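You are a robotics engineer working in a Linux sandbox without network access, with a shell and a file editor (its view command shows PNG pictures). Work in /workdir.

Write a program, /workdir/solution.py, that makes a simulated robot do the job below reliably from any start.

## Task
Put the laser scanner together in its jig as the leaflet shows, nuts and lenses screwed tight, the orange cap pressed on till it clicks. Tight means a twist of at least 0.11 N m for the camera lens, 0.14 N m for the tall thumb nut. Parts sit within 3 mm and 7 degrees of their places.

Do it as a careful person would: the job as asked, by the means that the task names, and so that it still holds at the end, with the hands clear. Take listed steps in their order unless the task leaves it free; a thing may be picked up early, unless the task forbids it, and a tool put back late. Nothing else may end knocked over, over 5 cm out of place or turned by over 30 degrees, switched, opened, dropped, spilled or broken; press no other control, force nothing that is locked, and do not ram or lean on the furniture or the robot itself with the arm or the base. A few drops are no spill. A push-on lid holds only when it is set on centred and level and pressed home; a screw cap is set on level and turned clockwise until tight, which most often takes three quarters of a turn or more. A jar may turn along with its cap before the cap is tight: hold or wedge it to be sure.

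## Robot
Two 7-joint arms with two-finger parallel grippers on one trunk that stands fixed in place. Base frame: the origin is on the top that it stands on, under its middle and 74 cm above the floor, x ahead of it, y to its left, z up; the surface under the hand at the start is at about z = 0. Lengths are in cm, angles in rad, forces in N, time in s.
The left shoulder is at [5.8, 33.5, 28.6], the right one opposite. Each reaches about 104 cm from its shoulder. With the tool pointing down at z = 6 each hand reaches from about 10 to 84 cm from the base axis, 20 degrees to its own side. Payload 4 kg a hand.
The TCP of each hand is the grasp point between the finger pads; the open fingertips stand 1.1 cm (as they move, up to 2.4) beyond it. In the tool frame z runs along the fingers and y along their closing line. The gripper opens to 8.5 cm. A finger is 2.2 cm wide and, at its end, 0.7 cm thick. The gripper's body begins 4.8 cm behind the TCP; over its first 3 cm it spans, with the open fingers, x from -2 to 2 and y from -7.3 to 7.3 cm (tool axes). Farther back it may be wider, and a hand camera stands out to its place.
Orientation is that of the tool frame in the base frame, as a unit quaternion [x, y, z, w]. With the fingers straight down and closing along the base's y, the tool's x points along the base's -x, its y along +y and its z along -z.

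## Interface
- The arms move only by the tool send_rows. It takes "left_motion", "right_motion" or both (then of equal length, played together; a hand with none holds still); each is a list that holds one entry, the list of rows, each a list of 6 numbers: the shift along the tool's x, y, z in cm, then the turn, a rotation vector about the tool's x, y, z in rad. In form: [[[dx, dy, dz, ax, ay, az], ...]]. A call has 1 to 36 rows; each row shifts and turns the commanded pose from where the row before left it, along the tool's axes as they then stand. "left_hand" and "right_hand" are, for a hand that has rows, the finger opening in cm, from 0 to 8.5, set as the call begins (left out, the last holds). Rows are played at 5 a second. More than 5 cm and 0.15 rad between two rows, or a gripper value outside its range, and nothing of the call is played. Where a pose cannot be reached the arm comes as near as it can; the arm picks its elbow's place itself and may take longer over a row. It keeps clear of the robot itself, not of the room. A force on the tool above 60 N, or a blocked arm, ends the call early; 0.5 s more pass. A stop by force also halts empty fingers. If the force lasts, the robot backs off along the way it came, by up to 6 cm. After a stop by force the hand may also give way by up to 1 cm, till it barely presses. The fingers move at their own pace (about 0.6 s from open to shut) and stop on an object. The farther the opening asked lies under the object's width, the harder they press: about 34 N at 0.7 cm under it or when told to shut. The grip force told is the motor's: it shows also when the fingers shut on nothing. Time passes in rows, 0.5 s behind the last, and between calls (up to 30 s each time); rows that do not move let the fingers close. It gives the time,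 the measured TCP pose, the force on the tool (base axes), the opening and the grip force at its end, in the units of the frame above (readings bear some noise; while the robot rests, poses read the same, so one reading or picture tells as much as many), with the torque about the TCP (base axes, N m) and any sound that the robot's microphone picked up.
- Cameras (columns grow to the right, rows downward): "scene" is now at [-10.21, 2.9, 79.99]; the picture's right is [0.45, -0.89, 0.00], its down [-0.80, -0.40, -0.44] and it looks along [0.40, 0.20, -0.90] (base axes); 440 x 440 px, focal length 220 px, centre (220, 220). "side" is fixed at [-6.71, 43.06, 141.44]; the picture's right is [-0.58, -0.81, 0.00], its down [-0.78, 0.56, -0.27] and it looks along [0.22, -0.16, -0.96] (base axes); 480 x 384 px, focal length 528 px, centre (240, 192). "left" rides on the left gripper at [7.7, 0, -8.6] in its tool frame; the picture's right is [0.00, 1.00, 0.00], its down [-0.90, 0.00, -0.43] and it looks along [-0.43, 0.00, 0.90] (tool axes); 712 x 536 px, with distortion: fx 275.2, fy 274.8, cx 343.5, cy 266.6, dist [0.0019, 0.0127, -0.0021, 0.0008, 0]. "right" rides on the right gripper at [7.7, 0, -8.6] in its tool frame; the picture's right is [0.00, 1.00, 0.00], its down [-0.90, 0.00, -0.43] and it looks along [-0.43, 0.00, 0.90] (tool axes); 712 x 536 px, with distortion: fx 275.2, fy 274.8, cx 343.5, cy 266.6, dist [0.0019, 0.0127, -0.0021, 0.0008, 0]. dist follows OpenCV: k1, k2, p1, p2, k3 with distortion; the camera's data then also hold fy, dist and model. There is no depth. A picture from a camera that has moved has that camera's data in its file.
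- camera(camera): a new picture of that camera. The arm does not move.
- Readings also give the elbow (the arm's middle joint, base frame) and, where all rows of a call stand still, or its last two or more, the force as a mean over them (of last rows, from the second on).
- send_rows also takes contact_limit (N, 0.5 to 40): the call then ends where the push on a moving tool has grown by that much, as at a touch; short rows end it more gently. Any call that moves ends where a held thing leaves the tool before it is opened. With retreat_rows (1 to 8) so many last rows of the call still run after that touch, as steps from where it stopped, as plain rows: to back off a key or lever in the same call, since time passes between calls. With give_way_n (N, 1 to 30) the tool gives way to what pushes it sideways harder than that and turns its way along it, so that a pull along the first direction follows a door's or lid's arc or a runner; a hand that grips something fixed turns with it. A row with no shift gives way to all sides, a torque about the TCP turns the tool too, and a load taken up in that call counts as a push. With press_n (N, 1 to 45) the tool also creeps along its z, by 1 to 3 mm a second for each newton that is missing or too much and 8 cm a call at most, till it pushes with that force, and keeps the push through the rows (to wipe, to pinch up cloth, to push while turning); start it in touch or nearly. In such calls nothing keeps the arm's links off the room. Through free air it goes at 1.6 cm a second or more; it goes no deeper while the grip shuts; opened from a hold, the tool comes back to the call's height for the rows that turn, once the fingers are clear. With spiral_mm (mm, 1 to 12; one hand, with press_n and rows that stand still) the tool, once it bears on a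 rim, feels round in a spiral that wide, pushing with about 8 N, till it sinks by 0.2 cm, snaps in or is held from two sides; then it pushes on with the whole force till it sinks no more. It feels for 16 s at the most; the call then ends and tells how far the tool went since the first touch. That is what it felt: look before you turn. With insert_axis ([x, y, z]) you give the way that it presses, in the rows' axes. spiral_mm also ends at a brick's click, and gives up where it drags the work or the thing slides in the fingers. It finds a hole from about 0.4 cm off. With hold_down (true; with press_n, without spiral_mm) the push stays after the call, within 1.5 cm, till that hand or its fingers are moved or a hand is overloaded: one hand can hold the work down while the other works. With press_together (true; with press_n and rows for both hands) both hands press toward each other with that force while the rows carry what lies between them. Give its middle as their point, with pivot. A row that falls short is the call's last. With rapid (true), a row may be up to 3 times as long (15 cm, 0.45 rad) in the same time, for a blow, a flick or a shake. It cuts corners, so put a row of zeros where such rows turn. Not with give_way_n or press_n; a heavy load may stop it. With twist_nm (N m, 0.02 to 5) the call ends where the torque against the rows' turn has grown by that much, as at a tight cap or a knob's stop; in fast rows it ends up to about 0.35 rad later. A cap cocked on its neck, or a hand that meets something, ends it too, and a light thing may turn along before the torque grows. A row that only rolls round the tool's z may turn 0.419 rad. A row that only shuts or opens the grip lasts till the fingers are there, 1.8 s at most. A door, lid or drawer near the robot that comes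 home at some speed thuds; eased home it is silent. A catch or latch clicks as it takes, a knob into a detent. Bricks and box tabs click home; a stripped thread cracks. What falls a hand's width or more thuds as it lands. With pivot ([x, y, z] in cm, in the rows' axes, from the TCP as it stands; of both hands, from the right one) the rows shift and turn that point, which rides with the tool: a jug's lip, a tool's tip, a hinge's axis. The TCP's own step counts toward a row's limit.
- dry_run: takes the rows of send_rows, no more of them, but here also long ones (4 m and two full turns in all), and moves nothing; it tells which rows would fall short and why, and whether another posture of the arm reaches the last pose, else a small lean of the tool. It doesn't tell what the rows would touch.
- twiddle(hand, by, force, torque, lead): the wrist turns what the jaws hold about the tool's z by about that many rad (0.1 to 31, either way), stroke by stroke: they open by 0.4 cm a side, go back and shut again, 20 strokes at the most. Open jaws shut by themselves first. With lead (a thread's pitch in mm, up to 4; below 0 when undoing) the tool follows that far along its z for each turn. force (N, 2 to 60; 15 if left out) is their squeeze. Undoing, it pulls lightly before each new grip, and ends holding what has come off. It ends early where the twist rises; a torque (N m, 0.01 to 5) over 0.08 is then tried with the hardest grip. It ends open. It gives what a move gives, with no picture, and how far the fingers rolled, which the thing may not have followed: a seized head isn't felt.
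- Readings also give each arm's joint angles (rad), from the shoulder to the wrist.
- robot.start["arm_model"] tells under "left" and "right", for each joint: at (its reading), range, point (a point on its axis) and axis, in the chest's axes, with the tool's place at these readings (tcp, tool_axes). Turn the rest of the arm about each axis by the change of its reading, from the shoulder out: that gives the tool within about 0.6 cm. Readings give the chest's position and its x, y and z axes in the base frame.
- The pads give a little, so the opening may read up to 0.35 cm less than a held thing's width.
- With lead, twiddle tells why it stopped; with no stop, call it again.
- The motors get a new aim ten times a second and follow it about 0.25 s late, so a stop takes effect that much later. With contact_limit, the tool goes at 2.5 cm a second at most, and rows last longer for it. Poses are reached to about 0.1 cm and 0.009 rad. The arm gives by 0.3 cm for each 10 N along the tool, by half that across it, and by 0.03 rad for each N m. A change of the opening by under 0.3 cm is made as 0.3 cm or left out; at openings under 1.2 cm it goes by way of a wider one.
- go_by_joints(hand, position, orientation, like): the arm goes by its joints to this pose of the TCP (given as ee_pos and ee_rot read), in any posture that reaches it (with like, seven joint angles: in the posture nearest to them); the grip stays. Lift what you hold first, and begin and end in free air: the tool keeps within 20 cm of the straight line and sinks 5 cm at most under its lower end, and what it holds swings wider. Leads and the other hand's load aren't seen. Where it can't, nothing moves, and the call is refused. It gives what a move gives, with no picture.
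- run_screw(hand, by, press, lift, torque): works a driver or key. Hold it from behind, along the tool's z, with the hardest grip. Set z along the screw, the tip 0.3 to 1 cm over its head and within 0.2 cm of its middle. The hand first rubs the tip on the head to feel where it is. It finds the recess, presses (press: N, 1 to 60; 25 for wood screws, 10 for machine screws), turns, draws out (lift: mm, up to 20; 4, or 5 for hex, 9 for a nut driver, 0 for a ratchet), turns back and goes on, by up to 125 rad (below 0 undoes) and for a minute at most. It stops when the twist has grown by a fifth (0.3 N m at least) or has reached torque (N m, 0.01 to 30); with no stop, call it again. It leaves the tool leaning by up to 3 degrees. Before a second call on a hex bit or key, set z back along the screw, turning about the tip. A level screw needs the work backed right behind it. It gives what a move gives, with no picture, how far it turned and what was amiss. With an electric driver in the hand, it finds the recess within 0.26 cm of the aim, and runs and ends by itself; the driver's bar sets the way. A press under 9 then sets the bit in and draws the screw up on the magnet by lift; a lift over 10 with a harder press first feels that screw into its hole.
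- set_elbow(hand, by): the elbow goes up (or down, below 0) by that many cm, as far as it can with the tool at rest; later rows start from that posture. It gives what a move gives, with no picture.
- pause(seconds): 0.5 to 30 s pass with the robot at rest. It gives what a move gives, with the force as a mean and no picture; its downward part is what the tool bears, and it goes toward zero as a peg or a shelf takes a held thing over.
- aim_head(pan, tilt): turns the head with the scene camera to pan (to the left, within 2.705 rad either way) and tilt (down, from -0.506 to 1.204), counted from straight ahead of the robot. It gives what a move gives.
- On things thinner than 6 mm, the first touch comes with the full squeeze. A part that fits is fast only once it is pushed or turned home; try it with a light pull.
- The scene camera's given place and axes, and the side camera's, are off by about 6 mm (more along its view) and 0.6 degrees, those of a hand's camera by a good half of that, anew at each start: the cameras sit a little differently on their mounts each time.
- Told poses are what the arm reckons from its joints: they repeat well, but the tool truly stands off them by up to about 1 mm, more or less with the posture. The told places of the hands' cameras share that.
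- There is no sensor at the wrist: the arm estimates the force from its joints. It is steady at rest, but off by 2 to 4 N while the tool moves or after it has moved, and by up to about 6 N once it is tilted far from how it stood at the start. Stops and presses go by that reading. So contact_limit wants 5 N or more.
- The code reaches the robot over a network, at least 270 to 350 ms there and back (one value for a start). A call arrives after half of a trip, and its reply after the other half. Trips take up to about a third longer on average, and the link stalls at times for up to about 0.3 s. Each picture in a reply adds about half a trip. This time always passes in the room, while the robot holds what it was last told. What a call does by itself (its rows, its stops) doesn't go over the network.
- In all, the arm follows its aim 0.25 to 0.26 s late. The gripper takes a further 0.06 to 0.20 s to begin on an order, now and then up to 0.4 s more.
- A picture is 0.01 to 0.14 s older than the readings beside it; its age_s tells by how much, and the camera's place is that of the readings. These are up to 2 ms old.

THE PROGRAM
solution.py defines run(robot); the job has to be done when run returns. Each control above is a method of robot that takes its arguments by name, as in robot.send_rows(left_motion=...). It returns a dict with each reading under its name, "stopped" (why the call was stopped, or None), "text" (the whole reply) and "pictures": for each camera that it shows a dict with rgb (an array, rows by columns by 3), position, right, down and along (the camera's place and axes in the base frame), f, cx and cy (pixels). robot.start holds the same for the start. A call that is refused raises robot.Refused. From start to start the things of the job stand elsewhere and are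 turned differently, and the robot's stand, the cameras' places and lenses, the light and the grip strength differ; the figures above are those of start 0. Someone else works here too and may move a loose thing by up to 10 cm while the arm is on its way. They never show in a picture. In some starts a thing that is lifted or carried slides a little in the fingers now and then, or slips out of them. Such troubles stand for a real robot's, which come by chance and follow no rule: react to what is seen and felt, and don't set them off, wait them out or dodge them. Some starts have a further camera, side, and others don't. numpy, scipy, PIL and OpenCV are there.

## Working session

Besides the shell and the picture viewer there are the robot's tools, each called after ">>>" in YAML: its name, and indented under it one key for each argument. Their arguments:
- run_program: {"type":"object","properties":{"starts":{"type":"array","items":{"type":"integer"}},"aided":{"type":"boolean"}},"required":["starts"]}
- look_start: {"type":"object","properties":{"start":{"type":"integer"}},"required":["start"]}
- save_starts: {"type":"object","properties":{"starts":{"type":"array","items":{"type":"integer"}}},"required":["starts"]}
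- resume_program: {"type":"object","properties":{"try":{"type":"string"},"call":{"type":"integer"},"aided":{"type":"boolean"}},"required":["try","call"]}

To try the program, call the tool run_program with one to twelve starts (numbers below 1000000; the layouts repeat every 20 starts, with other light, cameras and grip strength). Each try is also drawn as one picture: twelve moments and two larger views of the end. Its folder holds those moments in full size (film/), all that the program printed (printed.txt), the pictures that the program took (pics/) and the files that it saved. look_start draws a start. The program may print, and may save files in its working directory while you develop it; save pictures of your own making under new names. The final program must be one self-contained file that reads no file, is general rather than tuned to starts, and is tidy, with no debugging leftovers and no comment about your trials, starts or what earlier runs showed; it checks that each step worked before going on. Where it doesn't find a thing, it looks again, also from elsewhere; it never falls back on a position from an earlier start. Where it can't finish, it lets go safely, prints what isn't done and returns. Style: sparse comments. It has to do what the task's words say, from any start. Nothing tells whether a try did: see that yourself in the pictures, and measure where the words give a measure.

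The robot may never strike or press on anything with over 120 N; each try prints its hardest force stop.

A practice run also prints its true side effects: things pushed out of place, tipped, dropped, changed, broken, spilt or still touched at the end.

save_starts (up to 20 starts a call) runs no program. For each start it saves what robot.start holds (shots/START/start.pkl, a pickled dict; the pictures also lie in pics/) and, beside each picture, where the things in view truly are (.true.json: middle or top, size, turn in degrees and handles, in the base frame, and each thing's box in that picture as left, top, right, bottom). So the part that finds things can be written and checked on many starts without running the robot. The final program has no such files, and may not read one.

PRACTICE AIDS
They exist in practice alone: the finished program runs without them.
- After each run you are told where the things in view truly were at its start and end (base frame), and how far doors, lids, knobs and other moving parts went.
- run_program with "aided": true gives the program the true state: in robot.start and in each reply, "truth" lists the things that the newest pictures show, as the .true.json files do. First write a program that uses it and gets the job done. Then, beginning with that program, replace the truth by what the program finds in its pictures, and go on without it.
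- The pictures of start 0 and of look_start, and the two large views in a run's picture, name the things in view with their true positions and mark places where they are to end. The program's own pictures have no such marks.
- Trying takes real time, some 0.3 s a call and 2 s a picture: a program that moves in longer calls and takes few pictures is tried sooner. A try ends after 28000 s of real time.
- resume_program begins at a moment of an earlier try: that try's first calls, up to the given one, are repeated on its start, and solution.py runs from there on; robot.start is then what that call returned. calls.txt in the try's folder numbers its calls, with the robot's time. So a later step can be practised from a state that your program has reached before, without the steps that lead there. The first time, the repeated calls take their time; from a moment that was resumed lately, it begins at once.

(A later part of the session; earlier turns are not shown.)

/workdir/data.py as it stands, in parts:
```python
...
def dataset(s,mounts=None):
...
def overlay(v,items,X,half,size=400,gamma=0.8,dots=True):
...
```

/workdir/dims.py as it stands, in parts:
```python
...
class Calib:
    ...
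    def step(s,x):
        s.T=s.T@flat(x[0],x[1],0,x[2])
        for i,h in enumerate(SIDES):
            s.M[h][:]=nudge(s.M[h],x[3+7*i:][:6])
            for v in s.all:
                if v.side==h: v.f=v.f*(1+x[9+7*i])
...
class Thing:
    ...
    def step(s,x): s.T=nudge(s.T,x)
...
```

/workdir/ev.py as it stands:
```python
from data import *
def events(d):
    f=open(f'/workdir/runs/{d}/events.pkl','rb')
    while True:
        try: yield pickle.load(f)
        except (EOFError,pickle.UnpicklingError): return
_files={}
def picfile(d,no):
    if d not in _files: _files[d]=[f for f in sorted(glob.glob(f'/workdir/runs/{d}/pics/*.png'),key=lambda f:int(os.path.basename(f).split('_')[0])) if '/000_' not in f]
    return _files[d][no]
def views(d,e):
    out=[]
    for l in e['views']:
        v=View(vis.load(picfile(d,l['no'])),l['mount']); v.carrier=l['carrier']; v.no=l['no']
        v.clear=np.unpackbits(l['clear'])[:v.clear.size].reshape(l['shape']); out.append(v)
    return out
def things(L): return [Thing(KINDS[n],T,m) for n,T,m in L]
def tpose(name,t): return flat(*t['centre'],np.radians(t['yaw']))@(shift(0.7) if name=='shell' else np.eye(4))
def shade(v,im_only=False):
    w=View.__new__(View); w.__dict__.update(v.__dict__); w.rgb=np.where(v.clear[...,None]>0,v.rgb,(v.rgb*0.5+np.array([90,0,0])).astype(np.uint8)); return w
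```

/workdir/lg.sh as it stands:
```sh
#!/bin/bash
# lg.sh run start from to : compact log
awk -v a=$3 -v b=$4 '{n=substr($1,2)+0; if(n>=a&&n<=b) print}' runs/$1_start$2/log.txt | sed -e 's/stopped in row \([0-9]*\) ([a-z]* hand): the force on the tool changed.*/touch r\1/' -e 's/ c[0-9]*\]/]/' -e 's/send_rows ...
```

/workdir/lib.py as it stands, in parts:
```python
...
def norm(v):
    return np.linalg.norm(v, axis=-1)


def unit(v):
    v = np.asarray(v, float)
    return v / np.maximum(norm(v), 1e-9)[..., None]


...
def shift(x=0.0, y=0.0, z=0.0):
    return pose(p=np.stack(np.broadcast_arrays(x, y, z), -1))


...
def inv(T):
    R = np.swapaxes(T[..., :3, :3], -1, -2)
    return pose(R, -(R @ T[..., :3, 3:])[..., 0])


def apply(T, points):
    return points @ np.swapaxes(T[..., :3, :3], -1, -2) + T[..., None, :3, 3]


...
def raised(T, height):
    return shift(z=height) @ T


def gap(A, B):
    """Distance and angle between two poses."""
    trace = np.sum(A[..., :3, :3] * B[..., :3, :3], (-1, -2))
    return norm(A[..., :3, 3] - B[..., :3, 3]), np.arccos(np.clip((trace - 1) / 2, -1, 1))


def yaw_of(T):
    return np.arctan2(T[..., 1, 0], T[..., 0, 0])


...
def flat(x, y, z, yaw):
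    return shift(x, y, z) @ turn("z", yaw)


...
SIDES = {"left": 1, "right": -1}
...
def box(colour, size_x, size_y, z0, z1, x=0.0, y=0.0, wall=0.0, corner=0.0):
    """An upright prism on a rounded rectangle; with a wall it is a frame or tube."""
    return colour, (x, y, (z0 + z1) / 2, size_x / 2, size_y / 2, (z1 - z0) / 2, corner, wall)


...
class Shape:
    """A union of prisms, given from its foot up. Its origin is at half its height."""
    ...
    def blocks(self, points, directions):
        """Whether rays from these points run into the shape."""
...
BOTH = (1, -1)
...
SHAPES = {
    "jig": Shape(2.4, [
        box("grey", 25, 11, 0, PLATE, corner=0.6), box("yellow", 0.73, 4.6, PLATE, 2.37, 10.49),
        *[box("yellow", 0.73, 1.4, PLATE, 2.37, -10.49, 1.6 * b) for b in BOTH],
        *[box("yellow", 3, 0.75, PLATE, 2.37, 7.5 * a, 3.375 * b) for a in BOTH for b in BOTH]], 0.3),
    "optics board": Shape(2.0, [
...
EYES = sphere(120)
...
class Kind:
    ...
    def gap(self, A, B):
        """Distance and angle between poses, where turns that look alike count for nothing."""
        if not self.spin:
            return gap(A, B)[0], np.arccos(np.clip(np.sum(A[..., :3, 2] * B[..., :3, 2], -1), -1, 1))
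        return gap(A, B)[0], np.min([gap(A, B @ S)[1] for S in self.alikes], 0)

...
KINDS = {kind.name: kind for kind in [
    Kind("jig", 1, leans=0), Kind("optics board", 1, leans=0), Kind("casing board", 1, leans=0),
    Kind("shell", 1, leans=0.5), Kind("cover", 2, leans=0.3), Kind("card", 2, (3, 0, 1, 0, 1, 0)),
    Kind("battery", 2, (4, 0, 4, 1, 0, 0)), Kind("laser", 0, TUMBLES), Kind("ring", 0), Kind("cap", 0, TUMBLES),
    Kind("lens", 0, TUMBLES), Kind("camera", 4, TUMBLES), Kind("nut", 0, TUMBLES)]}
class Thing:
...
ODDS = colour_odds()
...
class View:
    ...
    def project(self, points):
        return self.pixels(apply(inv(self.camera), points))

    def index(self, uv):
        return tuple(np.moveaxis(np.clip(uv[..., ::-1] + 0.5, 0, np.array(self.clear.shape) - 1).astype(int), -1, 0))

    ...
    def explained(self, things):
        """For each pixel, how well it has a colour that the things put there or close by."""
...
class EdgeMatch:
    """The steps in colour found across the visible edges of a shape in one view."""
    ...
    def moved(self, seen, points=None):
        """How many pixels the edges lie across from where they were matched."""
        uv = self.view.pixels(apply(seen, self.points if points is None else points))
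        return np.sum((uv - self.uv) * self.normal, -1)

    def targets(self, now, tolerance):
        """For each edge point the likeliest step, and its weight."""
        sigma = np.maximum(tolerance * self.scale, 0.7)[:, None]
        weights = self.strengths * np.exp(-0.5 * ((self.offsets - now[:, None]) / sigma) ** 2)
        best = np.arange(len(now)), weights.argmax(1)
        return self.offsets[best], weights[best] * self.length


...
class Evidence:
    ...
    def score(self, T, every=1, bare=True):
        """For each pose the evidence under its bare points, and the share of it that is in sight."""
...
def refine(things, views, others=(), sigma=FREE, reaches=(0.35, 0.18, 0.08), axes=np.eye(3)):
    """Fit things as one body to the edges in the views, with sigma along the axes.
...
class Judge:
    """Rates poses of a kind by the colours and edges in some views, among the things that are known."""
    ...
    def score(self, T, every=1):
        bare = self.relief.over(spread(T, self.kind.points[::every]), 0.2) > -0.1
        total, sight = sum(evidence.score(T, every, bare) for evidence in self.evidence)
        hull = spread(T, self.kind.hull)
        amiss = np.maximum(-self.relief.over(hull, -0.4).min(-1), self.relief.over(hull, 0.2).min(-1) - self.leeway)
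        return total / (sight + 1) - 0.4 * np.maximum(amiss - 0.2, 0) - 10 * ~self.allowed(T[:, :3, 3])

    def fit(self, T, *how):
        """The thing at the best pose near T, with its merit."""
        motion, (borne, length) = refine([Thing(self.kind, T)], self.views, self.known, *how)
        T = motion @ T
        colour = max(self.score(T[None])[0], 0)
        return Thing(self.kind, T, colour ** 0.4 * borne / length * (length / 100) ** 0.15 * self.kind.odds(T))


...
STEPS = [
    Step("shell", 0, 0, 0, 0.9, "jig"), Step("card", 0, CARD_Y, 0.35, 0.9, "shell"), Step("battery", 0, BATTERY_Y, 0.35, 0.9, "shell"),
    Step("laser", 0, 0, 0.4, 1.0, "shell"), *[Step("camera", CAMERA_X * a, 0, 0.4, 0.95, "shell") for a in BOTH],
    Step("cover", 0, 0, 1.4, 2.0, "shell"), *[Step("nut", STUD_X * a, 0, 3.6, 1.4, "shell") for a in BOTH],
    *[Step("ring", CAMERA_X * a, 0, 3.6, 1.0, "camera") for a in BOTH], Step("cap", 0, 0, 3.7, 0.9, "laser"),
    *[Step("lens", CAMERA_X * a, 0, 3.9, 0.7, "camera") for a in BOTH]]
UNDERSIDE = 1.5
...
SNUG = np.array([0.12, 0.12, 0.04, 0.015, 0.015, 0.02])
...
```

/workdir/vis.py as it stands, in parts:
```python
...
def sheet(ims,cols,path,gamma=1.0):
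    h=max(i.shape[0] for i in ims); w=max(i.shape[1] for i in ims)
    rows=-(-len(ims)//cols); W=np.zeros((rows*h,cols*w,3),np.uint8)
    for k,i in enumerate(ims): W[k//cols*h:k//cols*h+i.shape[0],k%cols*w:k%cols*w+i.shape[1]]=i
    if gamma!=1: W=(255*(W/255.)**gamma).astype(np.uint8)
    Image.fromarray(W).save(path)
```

View /workdir/v/a.png

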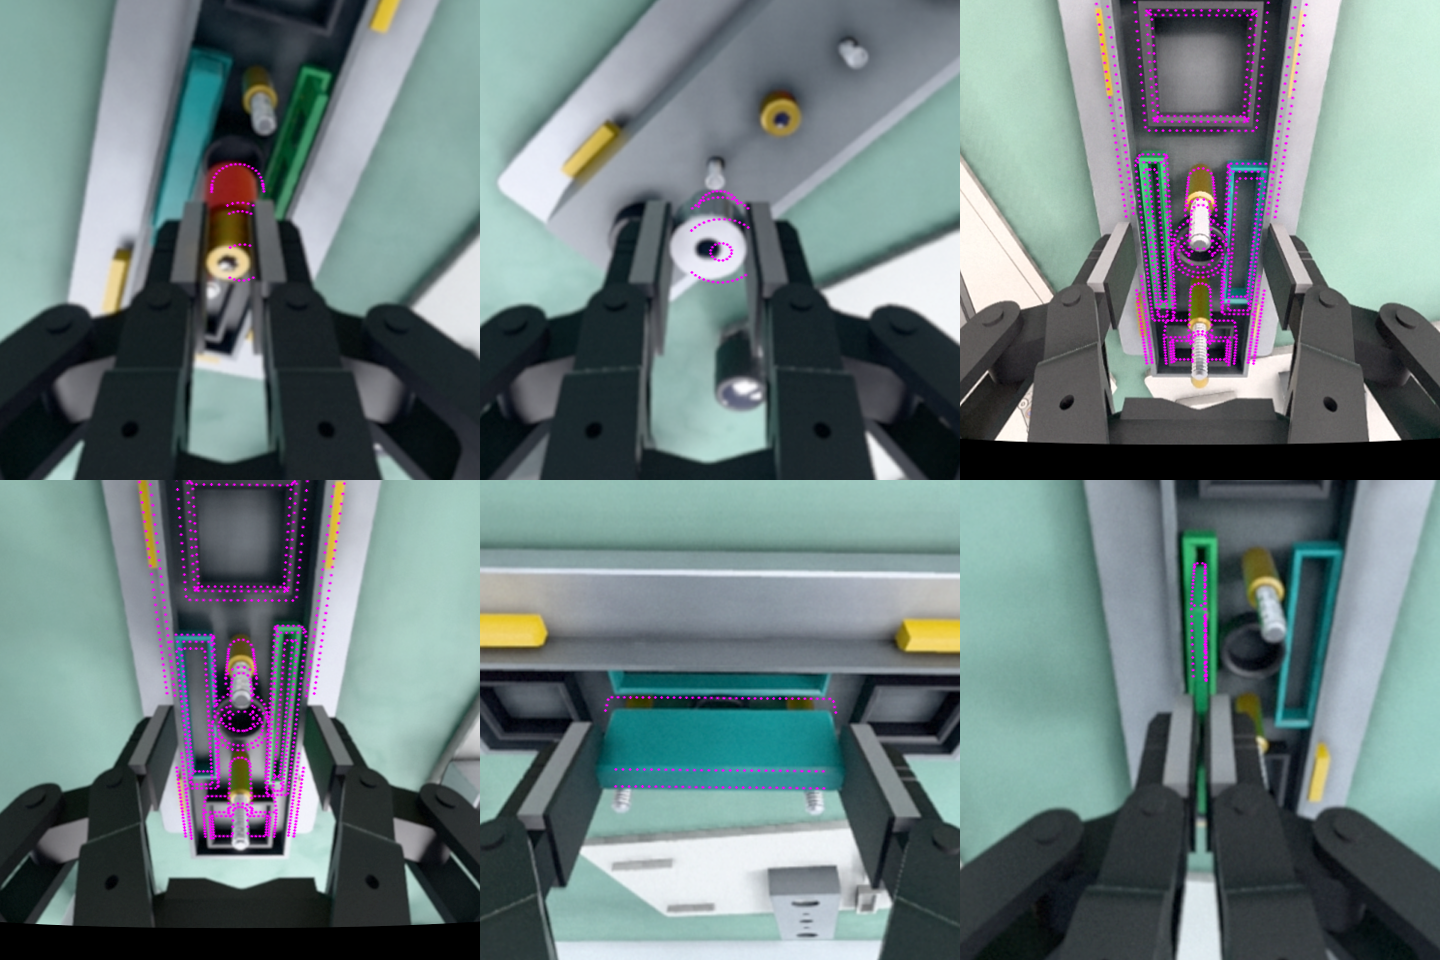

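```bash
cd /workdir && cat > t25.py <<'E'
from ev import *
import copy
def pads(h=4.265,t=1.08,th=0.7,L=3.75,wx=2.2):
    return Shape(0,[box('grey',wx,th,t-L,t,0,b*(h+th/2)) for b in BOTH],0.15)
if __name__=='__main__':
    ims=[]
    for s in (1,5,17):
        V,T,M,_=dataset(s)
        v=copy.copy([v for v in V if v.tag=='survey'][2]); v.clear=np.ones_like(v.clear)
        for b in BOTH: ims.append(overlay(v,[(pads(),v.carrier)],apply(v.carrier,np.array([[0.5,b*4.6,-0.8]]))[0],2.6,440,0.6))
    vis.sheet(ims,3,'v/a.png')
E
python t25.py
```

```text
(no output)
```

View /workdir/v/a.png

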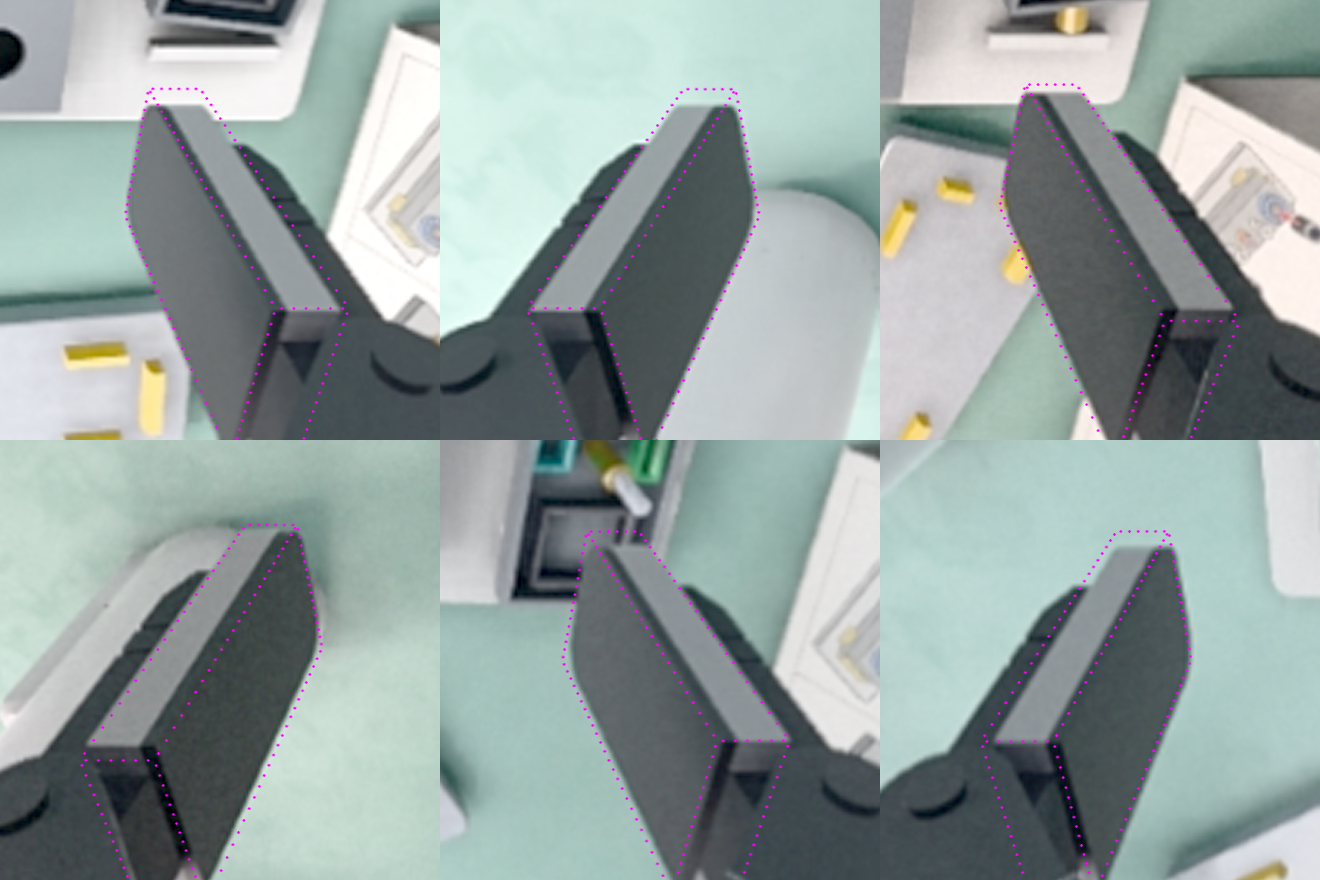

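```bash
cd /workdir && cat > t25.py <<'E'
from ev import *
import copy
def faces(y0,y1,z0,z1,x=1.1):
    return Shape(0,[box('grey',0.012,y1-y0,z0,z1,x,b*(y0+y1)/2) for b in BOTH],0.15)
if __name__=='__main__':
    p=np.array([4.38,4.97,-2.67,0.82]); data=[]
    for s in range(20):
        V,T,M,_=dataset(s)
        for side in SIDES:
            vs=[v for v in V if v.side==side and v.tag!='close']
            if len(vs)<2: continue
            v=copy.copy(vs[1]); v.clear=np.ones_like(v.clear); v.codes=None; data.append((s,side,v))
    for it in range(3):
        R=[]
        for s,side,v in data:
            sh=faces(*p); m=EdgeMatch(v,sh,v.carrier,0.25)
            off,w=m.targets(np.zeros(len(m.points)),0.12)
            seen=inv(v.camera)@v.carrier; P=m.points
            J=[]
            for k in range(4):
                on=np.abs((np.abs(P[:,1]) if k<2 else P[:,2])-p[k])<1e-3
                d=np.zeros_like(P); d[:,1 if k<2 else 2]=on*(np.sign(P[:,1]) if k<2 else 1)*0.01
                J.append(m.moved(seen,P+d)*100)
            J.append(m.moved(seen,P+[0,0.01,0])*100)
            J=np.array(J); R.append(np.linalg.solve(J*w@J.T+1e-3*np.eye(5),J*w@off))
        R=np.array(R); print(p,np.median(R,0).round(3),R.std(0).round(3)); p=p+np.median(R,0)[:4]
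    print(p.round(3),R[:,4])
E
python t25.py
```

```text
[ 4.38  4.97 -2.67  0.82] [ 0.01 -0.02  0.05 -0.01  0.01] [0.03 0.03 0.04 0.07 0.04]
[ 4.39  4.95 -2.62  0.81] [ 0.   -0.    0.04  0.    0.01] [0.03 0.03 0.05 0.07 0.04]
[ 4.4   4.95 -2.59  0.81] [0.   0.   0.01 0.   0.01] [0.03 0.03 0.05 0.07 0.04]
[ 4.4   4.95 -2.58  0.81] [ 0.01  0.05 -0.02  0.04  0.01  0.03 -0.    0.02 -0.04  0.02  0.   -0.06 -0.03 -0.01  0.01 -0.09 -0.04 -0.    0.01  0.03 -0.02 -0.01  0.04 -0.02  0.04 -0.    0.03 -0.03
  0.06 -0.07 -0.02  0.02  0.11  0.02  0.06  0.02  0.04  0.07 -0.01 -0.05]
```

```bash
cd /workdir && grep -h "heard" runs/014_start*/log.txt | sed -e 's/  */ /g' | cut -c1-200; ./lg.sh 014 18 463 470 170; ./lg.sh 014 18 492 504 150| grep -v "find\|plan";  ./lg.sh 014 18 555 562 170; ./lg.sh 014 11 522 526 170; ./lg.sh 014 4 501 506 170; ./lg.sh 014 17 319 332 150
```

```text
[524 t1439 c95] . send_rows right {'press_n': 13} p [27.96 4.01 8.04] F [-0.6 -5. 13.9] w 2.08 g 39.8 heard: snap
[466 t1288 c94] . send_rows right {'press_n': 13} p [36.07 9.05 8.08] F [-1.6 -2.2 13.2] w 2.07 g 30.7 heard: snap
[503 t1440 c92] . send_rows left {'press_n': 13} p [30.97 21.02 8.12] F [-0.9 -0.6 14.9] w 2.08 g 33.1 heard: snap
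[463 t1281] held merit 0.40 moved [-0. 0.01 0.02] [0.04 0.02 -0. ] cap [35.87 8.73 8.13] tilt 0 | true tilt 3 err [-0.13 -0.17 0.03] err [-0.09 -0.11 0.04]
[463 t1281] align dz 0.01 moved [0.03 -0.01] jig [36.01 8.85 1.23] tilt 0 | true tilt 0 err [-0.09 -0.15 0.03] dyaw 0.1
[465 t1286] . right {contact_limit: 5} p [36.07 9.06 8.24] F [0.3 0.4 1.2] w 2.07 g 30.7 STOP touch r11
[465 t1286] lower stopped 0.17 above
[466 t1288] . right {press_n: 13} p [36.07 9.05 8.08] F [-1.6 -2.2 13.2] w 2.07 g 30.7 heard: snap
[467 t1290] . right {right_hand: 2.9000000000000004} p [36.05 9.04 8.09] F [1.8 0.1 -0.2] w 2.89 g 0.0 
[468 t1292] !!! SETBACK Setback the right arm fell short: @ [assemble, attempt, let_go, move]
[468 t1292] === attempt Step(name=cap, x=0, y=0, foot=3.7, entry=0.9, host=laser)
[468 t1292] survey
[469 t1294] . right {right_hand: 8.5} p [36.04 8.97 13.35] F [0.8 -1.3 -1.9] w 8.53 g 0.0 
[495 t1361] 0.68 cap [36.01 8.83 5.93] tilt 3 | true tilt 0 err [-0.09 -0.17 0.03]
[495 t1361] pick
[496 t1364] . left {left_hand: 3.5} p [40.03 7.19 14.4 ] F [-0.4 -0.3 1.5] w 3.57 g 0.0 
[498 t1366] fit pick 0.49 pics [135] moved [-0. 0.02 -0. ] 0.5deg cap [36. 8.85 5.93] tilt 2 | true tilt 0 err [-0.1 -0.15 0.03]
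[500 t1370] . left {contact_limit: 8} p [35.93 8.94 8.09] F [1.5 0.6 1. ] w 3.57 g 0.1 
[501 t1371] . left {left_hand: 0.0} p [35.93 8.93 8.11] F [1.5 0.6 1.1] w 2.07 g 30.8 
[502 t1373] insert
[556 t1472] . right {contact_limit: 5} p [36.04 9.07 9.07] F [0.6 0.4 -6.4] w 2.07 g 31.3 STOP touch r5
[557 t1474] . right {contact_limit: 5} p [36.06 8.93 8.19] F [0.6 0.3 -4.9] w 2.07 g 30.8 STOP touch r8
[557 t1474] lower stopped 0.12 above
[558 t1476] . right {press_n: 13} p [36.09 9. 8. ] F [-1.4 -2.8 7.1] w 2.07 g 30.4 
[559 t1479] . right {right_hand: 2.9000000000000004} p [36.09 8.98 8.16] F [0.7 0. -1.2] w 2.89 g 0.0 
[560 t1480] !!! SETBACK Setback the right arm fell short: @ [assemble, attempt, let_go, move]
[562 t1488] END placed 11 rss 338
[523 t1436] . right {contact_limit: 5} p [27.93 4.05 8.16] F [0.6 -2.1 0.8] w 2.08 g 39.8 STOP touch r10
[523 t1436] lower stopped 0.22 above
[524 t1439] . right {press_n: 13} p [27.96 4.01 8.04] F [-0.6 -5. 13.9] w 2.08 g 39.8 heard: snap
[525 t1441] . right {right_hand: 2.9000000000000004} p [27.94 3.98 8.05] F [0.7 -1.2 0.7] w 2.96 g 0.0 
[526 t1442] !!! SETBACK Setback the right arm fell short: @ [assemble, attempt, let_go, move]
[526 t1442] === attempt Step(name=cap, x=0, y=0, foot=3.7, entry=0.9, host=laser)
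[526 t1442] survey
[502 t1438] . left {contact_limit: 5} p [30.99 21.06 8.27] F [0.6 0. 4. ] w 2.08 g 33.2 STOP touch r9
[502 t1438] lower stopped 0.22 above
[503 t1440] . left {press_n: 13} p [30.97 21.02 8.12] F [-0.9 -0.6 14.9] w 2.08 g 33.1 heard: snap
[504 t1442] . left {left_hand: 2.9000000000000004} p [30.97 21.02 8.13] F [0.5 -1.4 3.5] w 2.96 g 0.1 
[505 t1443] click
[505 t1443] review
[506 t1445] . left {left_hand: 8.5} p [30.98 21.13 13.75] F [-1.2 -1.6 0.6] w 8.52 g 0.1 
[319 t1071] . left {} p [24.73 4.55 11.05] F [1. 3.3 10.5] w 2.11 g 24.2 
[320 t1073] . left {contact_limit: 5} p [24.7 4.48 10.73] F [0.6 1. 0.3] w 2.11 g 24.3 STOP touch r5
[321 t1075] . left {contact_limit: 5} p [24.65 4.56 10.75] F [0.3 0.9 0.8] w 2.11 g 23.6 STOP touch r3
[321 t1075] lower stopped 0.70 above
[322 t1077] . left {press_n: 8} p [24.66 4.55 10.75] F [-0.7 2.3 8.1] w 2.11 g 24.0 
[323 t1094] . left {press_n: 8, spiral_mm: 4} p [24.62 4.54 10.74] F [-0.7 -2.6 7.9] w 2.11 g 23.7 the left tool went since the first touch: [-0.05, 0
[326 t1096] held merit 0.19 moved [-0.16 0. -0.06] [0. 2.06 0. ] nut [24.89 5.07 9.06] tilt 2 | true tilt 0 err [0.19 0.17 -0.34] err [0.18 0.41 -0.02
[326 t1096] align dz 0.06 moved [-0.02 0.02] jig [27.38 6.22 1.19] tilt 0 | true tilt 0 err [0.18 0.02 -0.01] dyaw 0.1
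[328 t1100] . left {contact_limit: 5} p [24.47 4.37 10.74] F [0.6 1.8 -0.1] w 2.11 g 23.7 STOP touch r3
[329 t1101] . left {contact_limit: 5} p [24.48 4.37 10.74] F [0.8 1.6 -0.5] w 2.11 g 23.9 STOP touch r3
[329 t1101] lower stopped 1.01 above
[330 t1103] . left {press_n: 8} p [24.49 4.35 10.73] F [-0.3 3.5 9. ] w 2.11 g 23.6 
[331 t1120] . left {press_n: 8, spiral_mm: 4} p [24.48 4.41 10.7 ] F [0.8 -2.4 6.1] w 2.11 g 23.7 the left tool went since the first touch: [-0.01, 0.
[332 t1122] !!! SETBACK Setback the left arm fell short: @ [assemble, attempt, insert, move]
[332 t1122] put_aside
[332 t1122] set_down
```

```bash
cd /workdir && cat > t26.py <<'E'
from ev import *
import sys,collections
def colour(kind,T,views,known,bias):
    out=[]
    tot=0;n=0
    for v in views:
        ex=v.explained(known); 
        eye=(inv(T)@v.camera)[:3,3]; w=kind.weights[(EYES@eye).argmax()].copy()
        P=apply(T,kind.points); 
        for o in known:
            if o.kind.name.endswith('board') or norm(o.place-T[:3,3])>14: continue
            p=apply(inv(o.T),P); w*=~o.kind.shape.blocks(p,unit((inv(o.T)@v.camera)[:3,3]-p))
        idx=v.index(v.project(P)); w*=v.clear[idx]
        own=ODDS[kind.colour,v.codes[idx]]; e=np.maximum(ex[idx]-1,0)
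        tot=tot+np.array([np.sum(w*np.tanh(own/2+0.15)),np.sum(w*np.tanh((own-e)/2+0.15))]); n+=w.sum()
    return tot/(n+1e-6)
R=collections.defaultdict(list)
for s in sys.argv[1:]:
    d=f'014_start{s}'
    for e in events(d):
        if e['what']!='fit review': continue
        V=views(d,e); known=things(e['known']); n=len(e['placed'])
        placed=things(e['placed']); frame=(placed or things(e['fixed']))[0].T
        def seat(step): return flat(*frame[:2,3],UNDERSIDE,yaw_of(frame))@shift(step.x,step.y,step.foot+SHAPES[step.name].height/2)
        cases=[('pos',e['name'],e['T'],known)]
        if n+1<len(STEPS): cases.append(('neg',STEPS[n+1].name,seat(STEPS[n+1]),known+[Thing(KINDS[e['name']],e['T'])]))
        cases.append(('off',e['name'],raised(e['T'],-0.6),known))
        for tag,name,T,kn in cases:
            k=KINDS[name]; m,(b,l)=refine([Thing(k,T)],V,kn,SNUG,(0.2,0.08))
            R[name,tag].append([b/l,*colour(k,T,V,kn,0),(m@T-T)[2,3]])
for (name,tag),r in sorted(R.items()):
    r=np.array(r); print(f'{name:8}{tag} n{len(r):2}',' | '.join(f'{a:5.2f} {b:5.2f} {c:5.2f}' for a,b,c in zip(r.min(0),np.median(r,0),r.max(0))))
E
python t26.py 0 1 3 4 7 9 11 17 18
```

```text
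battery neg n 9  0.34  0.38  0.50 | -0.05  0.01  0.19 | -0.52 -0.48 -0.38 | -0.20 -0.04  0.19
battery off n 9  0.19  0.40  0.53 |  0.83  0.94  0.98 |  0.19  0.25  0.30 | -0.05  0.01  0.32
battery pos n 9  0.50  0.73  0.81 |  0.82  0.95  0.97 |  0.26  0.34  0.37 | -0.09 -0.03  0.02
camera  neg n16  0.21  0.25  0.33 | -0.11  0.13  0.41 | -0.63 -0.28  0.08 | -0.04 -0.01  0.06
camera  off n12  0.32  0.35  0.39 |  0.21  0.43  0.60 | -0.26 -0.02  0.19 | -0.04  0.01  0.15
camera  pos n12  0.53  0.59  0.67 |  0.23  0.45  0.63 | -0.18  0.06  0.25 | -0.07 -0.01  0.02
cap     neg n 3  0.21  0.24  0.31 | -0.89 -0.87 -0.86 | -0.98 -0.97 -0.94 |  0.00  0.01  0.02
cap     off n 1  0.33  0.33  0.33 |  0.76  0.76  0.76 |  0.75  0.75  0.75 | -0.05 -0.05 -0.05
cap     pos n 1  0.77  0.77  0.77 |  0.92  0.92  0.92 |  0.92  0.92  0.92 | -0.02 -0.02 -0.02
card    neg n 9  0.44  0.50  0.56 | -0.07 -0.03  0.15 | -0.58 -0.54 -0.47 | -0.20 -0.02  0.13
card    off n 9  0.36  0.47  0.57 |  0.08  0.13  0.22 | -0.43 -0.32 -0.25 | -0.11 -0.00  0.12
card    pos n 9  0.59  0.73  0.81 |  0.40  0.45  0.53 | -0.15 -0.09  0.12 | -0.00  0.04  0.07
cover   neg n 5  0.32  0.42  0.52 | -0.21 -0.12 -0.06 | -0.60 -0.48 -0.47 | -0.02  0.08  0.14
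cover   off n 5  0.31  0.34  0.35 |  0.74  0.79  0.81 |  0.33  0.40  0.44 |  0.09  0.17  0.22
cover   pos n 5  0.57  0.61  0.67 |  0.74  0.80  0.83 |  0.31  0.39  0.47 | -0.02 -0.00  0.00
laser   neg n 9  0.21  0.27  0.31 | -0.97 -0.95 -0.80 | -1.00 -0.99 -0.89 | -0.07  0.00  0.03
laser   off n 9  0.33  0.36  0.47 |  0.06  0.18  0.29 |  0.05  0.15  0.26 | -0.09  0.00  0.04
laser   pos n 9  0.50  0.55  0.69 |  0.28  0.40  0.51 |  0.23  0.34  0.51 | -0.01  0.01  0.06
lens    neg n 2  0.19  0.22  0.25 | -0.48 -0.35 -0.22 | -0.77 -0.74 -0.71 | -0.03 -0.03 -0.02
lens    off n 2  0.32  0.34  0.36 |  0.42  0.44  0.45 |  0.23  0.23  0.24 |  0.01  0.02  0.03
lens    pos n 2  0.52  0.52  0.52 |  0.46  0.51  0.55 |  0.32  0.35  0.38 | -0.05 -0.04 -0.02
nut     neg n 8  0.08  0.12  0.14 |  0.60  0.66  0.70 | -0.62 -0.40 -0.23 | -0.01  0.01  0.07
nut     off n 6  0.23  0.38  0.40 |  0.19  0.38  0.49 | -0.28 -0.22 -0.16 | -0.02  0.05  0.23
nut     pos n 6  0.63  0.69  0.78 |  0.36  0.52  0.69 | -0.06  0.04  0.10 | -0.08 -0.07 -0.03
ring    neg n 6  0.17  0.26  0.28 | -0.75 -0.69 -0.56 | -0.99 -0.96 -0.93 | -0.01  0.02  0.05
ring    off n 6  0.38  0.41  0.44 |  0.79  0.85  0.92 |  0.76  0.81  0.89 | -0.17 -0.12  0.07
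ring    pos n 6  0.60  0.68  0.73 |  0.81  0.86  0.91 |  0.77  0.83  0.89 | -0.02  0.00  0.05
shell   off n 9  0.36  0.40  0.45 |  0.28  0.36  0.48 |  0.18  0.24  0.33 | -0.15 -0.03  0.04
shell   pos n 9  0.57  0.62  0.67 |  0.51  0.59  0.67 |  0.29  0.41  0.56 |  0.01  0.05  0.12
```

```bash
cd /workdir && cat > t26.py <<'E'
from ev import *
import sys,collections
R=collections.defaultdict(list)
for s in sys.argv[1:]:
    d=f'014_start{s}'
    for e in events(d):
        if e['what']!='fit review': continue
        V=views(d,e); known=things(e['known']); n=len(e['placed'])
        placed=things(e['placed']); frame=(placed or things(e['fixed']))[0].T
        def seat(step): return flat(*frame[:2,3],UNDERSIDE,yaw_of(frame))@shift(step.x,step.y,step.foot+SHAPES[step.name].height/2)
        cases=[('pos',e['name'],e['T'],known)]
        if n+1<len(STEPS): cases.append(('neg',STEPS[n+1].name,seat(STEPS[n+1]),known+[Thing(KINDS[e['name']],e['T'])]))
        cases.append(('off',e['name'],raised(e['T'],-0.7),known))
        for tag,name,T,kn in cases:
            k=KINDS[name]; j=Judge(k,V,[],resting=False); j.known=kn
            t=j.fit(T,SNUG*[1,1,2,2,2,1],(0.2,0.08)); m,(b,l)=refine([Thing(k,t.T)],V,kn,SNUG*.01,(0.08,))
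            R[name,tag].append([t.merit,j.score(t.T[None])[0],b/l,norm(t.place-T[:3,3]),np.degrees(k.gap(t.T,T)[1])])
for (name,tag),r in sorted(R.items()):
    r=np.array(r); print(f'{name:8}{tag} n{len(r):2}',' | '.join(f'{a:5.2f} {b:5.2f} {c:5.2f}' for a,b,c in zip(r.min(0),np.median(r,0),r.max(0))))
E
python t26.py 0 1 3 4 7 9 11 17 18
```

```text
battery neg n 9  0.01  0.11  0.25 |  0.00  0.03  0.15 |  0.35  0.39  0.54 |  0.08  0.13  0.30 |  0.11  1.21  3.42
battery off n 9  0.18  0.26  0.53 |  0.43  0.50  0.59 |  0.21  0.31  0.63 |  0.03  0.15  0.61 |  0.66  1.70  4.53
battery pos n 9  0.48  0.72  0.81 |  0.45  0.59  0.68 |  0.50  0.75  0.81 |  0.03  0.10  0.19 |  0.40  1.40  6.55
camera  neg n16  0.00  0.11  0.18 | -0.12  0.08  0.22 |  0.21  0.25  0.32 |  0.01  0.07  0.17 |  0.04  1.72  4.49
camera  off n12  0.11  0.20  0.26 |  0.03  0.14  0.25 |  0.31  0.33  0.37 |  0.04  0.07  0.14 |  0.62  1.52  4.45
camera  pos n12  0.34  0.47  0.55 |  0.11  0.27  0.39 |  0.54  0.59  0.68 |  0.02  0.03  0.12 |  0.30  0.75  2.06
cap     neg n 3  0.00  0.00  0.00 | -0.81 -0.80 -0.74 |  0.22  0.25  0.31 |  0.03  0.05  0.12 |  0.36  0.96  1.07
cap     off n 1  0.25  0.25  0.25 |  0.41  0.41  0.41 |  0.34  0.34  0.34 |  0.04  0.04  0.04 |  1.28  1.28  1.28
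cap     pos n 1  0.85  0.85  0.85 |  0.87  0.87  0.87 |  0.77  0.77  0.77 |  0.03  0.03  0.03 |  1.26  1.26  1.26
card    neg n 9  0.14  0.17  0.29 |  0.02  0.04  0.12 |  0.44  0.52  0.57 |  0.02  0.12  0.23 |  0.20  1.57  7.09
card    off n 9  0.00  0.23  0.32 | -0.13  0.14  0.17 |  0.37  0.45  0.56 |  0.02  0.11  0.32 |  0.27  1.54  4.33
card    pos n 9  0.43  0.54  0.66 |  0.24  0.28  0.41 |  0.59  0.74  0.81 |  0.05  0.06  0.08 |  0.43  0.64  2.11
cover   neg n 5  0.00  0.00  0.00 | -0.11 -0.06 -0.02 |  0.32  0.43  0.52 |  0.04  0.11  0.16 |  0.45  1.28  4.94
cover   off n 5  0.34  0.39  0.42 |  0.51  0.66  0.67 |  0.31  0.34  0.37 |  0.15  0.21  0.39 |  1.14  2.05  2.37
cover   pos n 5  0.67  0.72  0.78 |  0.55  0.69  0.73 |  0.57  0.61  0.67 |  0.06  0.11  0.13 |  0.13  0.24  0.48
laser   neg n 9  0.00  0.00  0.00 | -0.62 -0.60 -0.54 |  0.21  0.27  0.31 |  0.03  0.07  0.15 |  0.36  1.47  1.66
laser   off n 9  0.00  0.00  0.09 | -0.11 -0.05  0.02 |  0.30  0.38  0.44 |  0.03  0.05  0.15 |  0.26  1.16  2.73
laser   pos n 9  0.28  0.31  0.38 |  0.09  0.17  0.23 |  0.51  0.55  0.70 |  0.03  0.06  0.22 |  0.40  1.27  2.95
lens    neg n 2  0.00  0.00  0.00 | -0.40 -0.27 -0.15 |  0.22  0.24  0.26 |  0.10  0.11  0.11 |  2.49  2.91  3.32
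lens    off n 2  0.24  0.25  0.25 |  0.32  0.33  0.34 |  0.32  0.32  0.33 |  0.08  0.10  0.13 |  0.55  0.97  1.38
lens    pos n 2  0.45  0.46  0.47 |  0.43  0.44  0.46 |  0.52  0.52  0.52 |  0.03  0.06  0.09 |  1.58  1.59  1.60
nut     neg n 8  0.09  0.12  0.14 |  0.48  0.54  0.58 |  0.09  0.13  0.16 |  0.03  0.09  0.21 |  0.24  1.83  3.78
nut     off n 6  0.13  0.15  0.24 |  0.09  0.25  0.32 |  0.21  0.26  0.35 |  0.05  0.13  0.25 |  0.47  1.88  4.08
nut     pos n 6  0.53  0.56  0.62 |  0.28  0.45  0.56 |  0.63  0.70  0.79 |  0.04  0.09  0.12 |  0.70  1.41  2.11
ring    neg n 6  0.00  0.00  0.00 | -0.60 -0.52 -0.40 |  0.20  0.26  0.31 |  0.05  0.06  0.19 |  1.54  2.02  3.48
ring    off n 6  0.36  0.40  0.43 |  0.46  0.58  0.62 |  0.41  0.44  0.45 |  0.04  0.12  0.16 |  1.11  1.62  2.61
ring    pos n 6  0.67  0.76  0.78 |  0.65  0.74  0.79 |  0.61  0.68  0.73 |  0.05  0.07  0.11 |  0.50  0.97  1.67
shell   off n 9  0.35  0.39  0.49 |  0.17  0.29  0.36 |  0.36  0.43  0.45 |  0.01  0.05  0.13 |  0.62  1.01  1.66
shell   pos n 9  0.79  0.85  0.95 |  0.42  0.59  0.69 |  0.57  0.62  0.67 |  0.01  0.07  0.12 |  0.18  0.37  0.58
```

```bash
cd /workdir && ./lg.sh 014 18 108 135 190 | grep -v "left_hand: 8.5\|right_hand: 8.5"; ./lg.sh 014 1 128 165 190 | grep -v "_hand: 8.5"
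```

```text
[116 t288] find [battery] pics [33, 34, 35]
[116 t288] 0.63 battery [24.32 43.63 1.99] tilt 11 | true tilt 0 err [0.12 -0.17 -0.11] dyaw 0.1
[116 t288] plan left w7.0 play 1.4 cost 4.8 lean 12 hold [-0. 0. 1.91] seat
[116 t288] pick
[118 t291] fit pick 0.58 pics [36] moved [-0.03 -0.01 -0.03] 1.1deg battery [24.3 43.62 1.97] tilt 12 | true tilt 0 err [0.1 -0.18 -0.13] dyaw 0.4
[120 t295] . left {contact_limit: 8} p [24.78 43.82 3.91] F [0.1 -0.6 1.2] w 8.53 g 0.1 
[121 t297] . left {left_hand: 0.0} p [24.77 43.81 3.94] F [0. -0.4 0.8] w 7.0 g 30.2 
[122 t298] insert
[128 t307] held merit 0.40 moved [0.08 0. 0.04] [0.05 -0.85 -0.07] battery [35.78 6.83 5.17] tilt 1 | true tilt 12 err [-0.12 -0.37 -0.13] dyaw -0.4 err [-0.08 -0.09 -0.06]
[128 t307] align dz 0.07 moved [-0. 0.06] jig [36.03 8.93 1.22] tilt 0 | true tilt 0 err [-0.07 -0.07 0.02] dyaw 0.5
[130 t311] . left {contact_limit: 5} p [35.96 6.44 5.84] F [0. -1.1 3. ] w 7.0 g 30.6 STOP touch r5
[131 t312] . left {contact_limit: 5} p [35.94 6.44 5.84] F [-0.4 -1.4 2.1] w 7.0 g 30.5 STOP touch r4
[131 t312] lower stopped 0.71 above
[132 t315] . left {press_n: 8, insert_axis: [0.36934508539144856, -0.004866634992629134, 0.9292795724436395]} p [35.96 6.41 5.82] F [-0.2 -1.9 7.7] w 7.0 g 30.9 
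[133 t320] . left {press_n: 8, insert_axis: [0.36934508539144856, -0.004866634992629134, 0.9292795724436395], spiral_mm: 4} p [35.8 6.23 4.96] F [0. -1.8 1.9] w 7.0 g 31.1 STOP stopped in ro
[134 t321] . left {left_hand: 7.8} p [35.8 6.23 4.95] F [0.1 -1.6 1.7] w 7.89 g 0.0 
[135 t323] review
[128 t314] === attempt Step(name=battery, x=0, y=-1.88, foot=0.35, entry=0.9, host=shell)
[128 t314] plan left w1.0 play 1.4 cost 2.7 lean 7 hold [0.59 -0. 2.65] seat
[137 t328] find [battery] pics [37, 38, 39]
[137 t328] 0.72 battery [24.38 79.21 1.24] tilt 2 | true tilt 0 err [-0.12 -0.19 -0.06] dyaw -0.1
[137 t328] plan left w1.0 play 1.4 cost 2.7 lean 8 hold [0.59 -0. 2.65] seat
[137 t328] pick
[138 t331] . left {left_hand: 2.4} p [25.63 80.47 10.54] F [0.8 1.9 0.6] w 2.45 g 0.1 
[140 t335] fit pick 0.44 pics [40] moved [0.06 0.06 -0. ] 0.5deg battery [24.44 79.28 1.24] tilt 2 | true tilt 0 err [-0.06 -0.12 -0.06] dyaw 0.1
[142 t339] . left {contact_limit: 8} p [24.27 79.45 3.96] F [0.9 1.2 2. ] w 2.45 g 0.0 
[143 t340] . left {left_hand: 0.0} p [24.27 79.44 3.98] F [0.9 1.3 2.4] w 1.01 g 33.2 
[144 t342] insert
[146 t345] . go_by_joints left {} p [32.37 70.85 8.76] F [3.3 -0.6 1.9] w 0.0 g 24.9 STOP stopped (left hand): the held thing left the tool; the commanded pose is now the measured one stoppe
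[146 t345] !!! SETBACK Slip the battery slipped out @ [assemble, attempt, insert, travel, fly, swing, call]
[146 t345] === attempt Step(name=battery, x=0, y=-1.88, foot=0.35, entry=0.9, host=shell)
[153 t355] find [battery] pics [41, 42, 43]
[153 t355] 0.72 battery [31.16 70.07 0.53] tilt 86 | true tilt 90 err [-0.14 -0.13 0.03] dyaw -0.4
[153 t355] plan left w7.0 play 1.4 cost 5.1 lean 26 hold [-0.28 -0. 1.91] table [30.59 75.88 2.45] lean 60
[153 t355] pick
[155 t360] fit pick 0.61 pics [44] moved [0.04 -0.08 -0.05] 1.5deg battery [31.2 69.99 0.48] tilt 87 | true tilt 90 err [-0.1 -0.21 -0.02] dyaw -0.4
[157 t364] . left {contact_limit: 8} p [31.76 71.02 2.06] F [-0.5 -1.5 0. ] w 8.52 g 0.1 
[158 t366] . left {left_hand: 0.0} p [31.76 71.07 2.09] F [0. 0.1 1.2] w 7.01 g 34.5 
[159 t367] set_down
```

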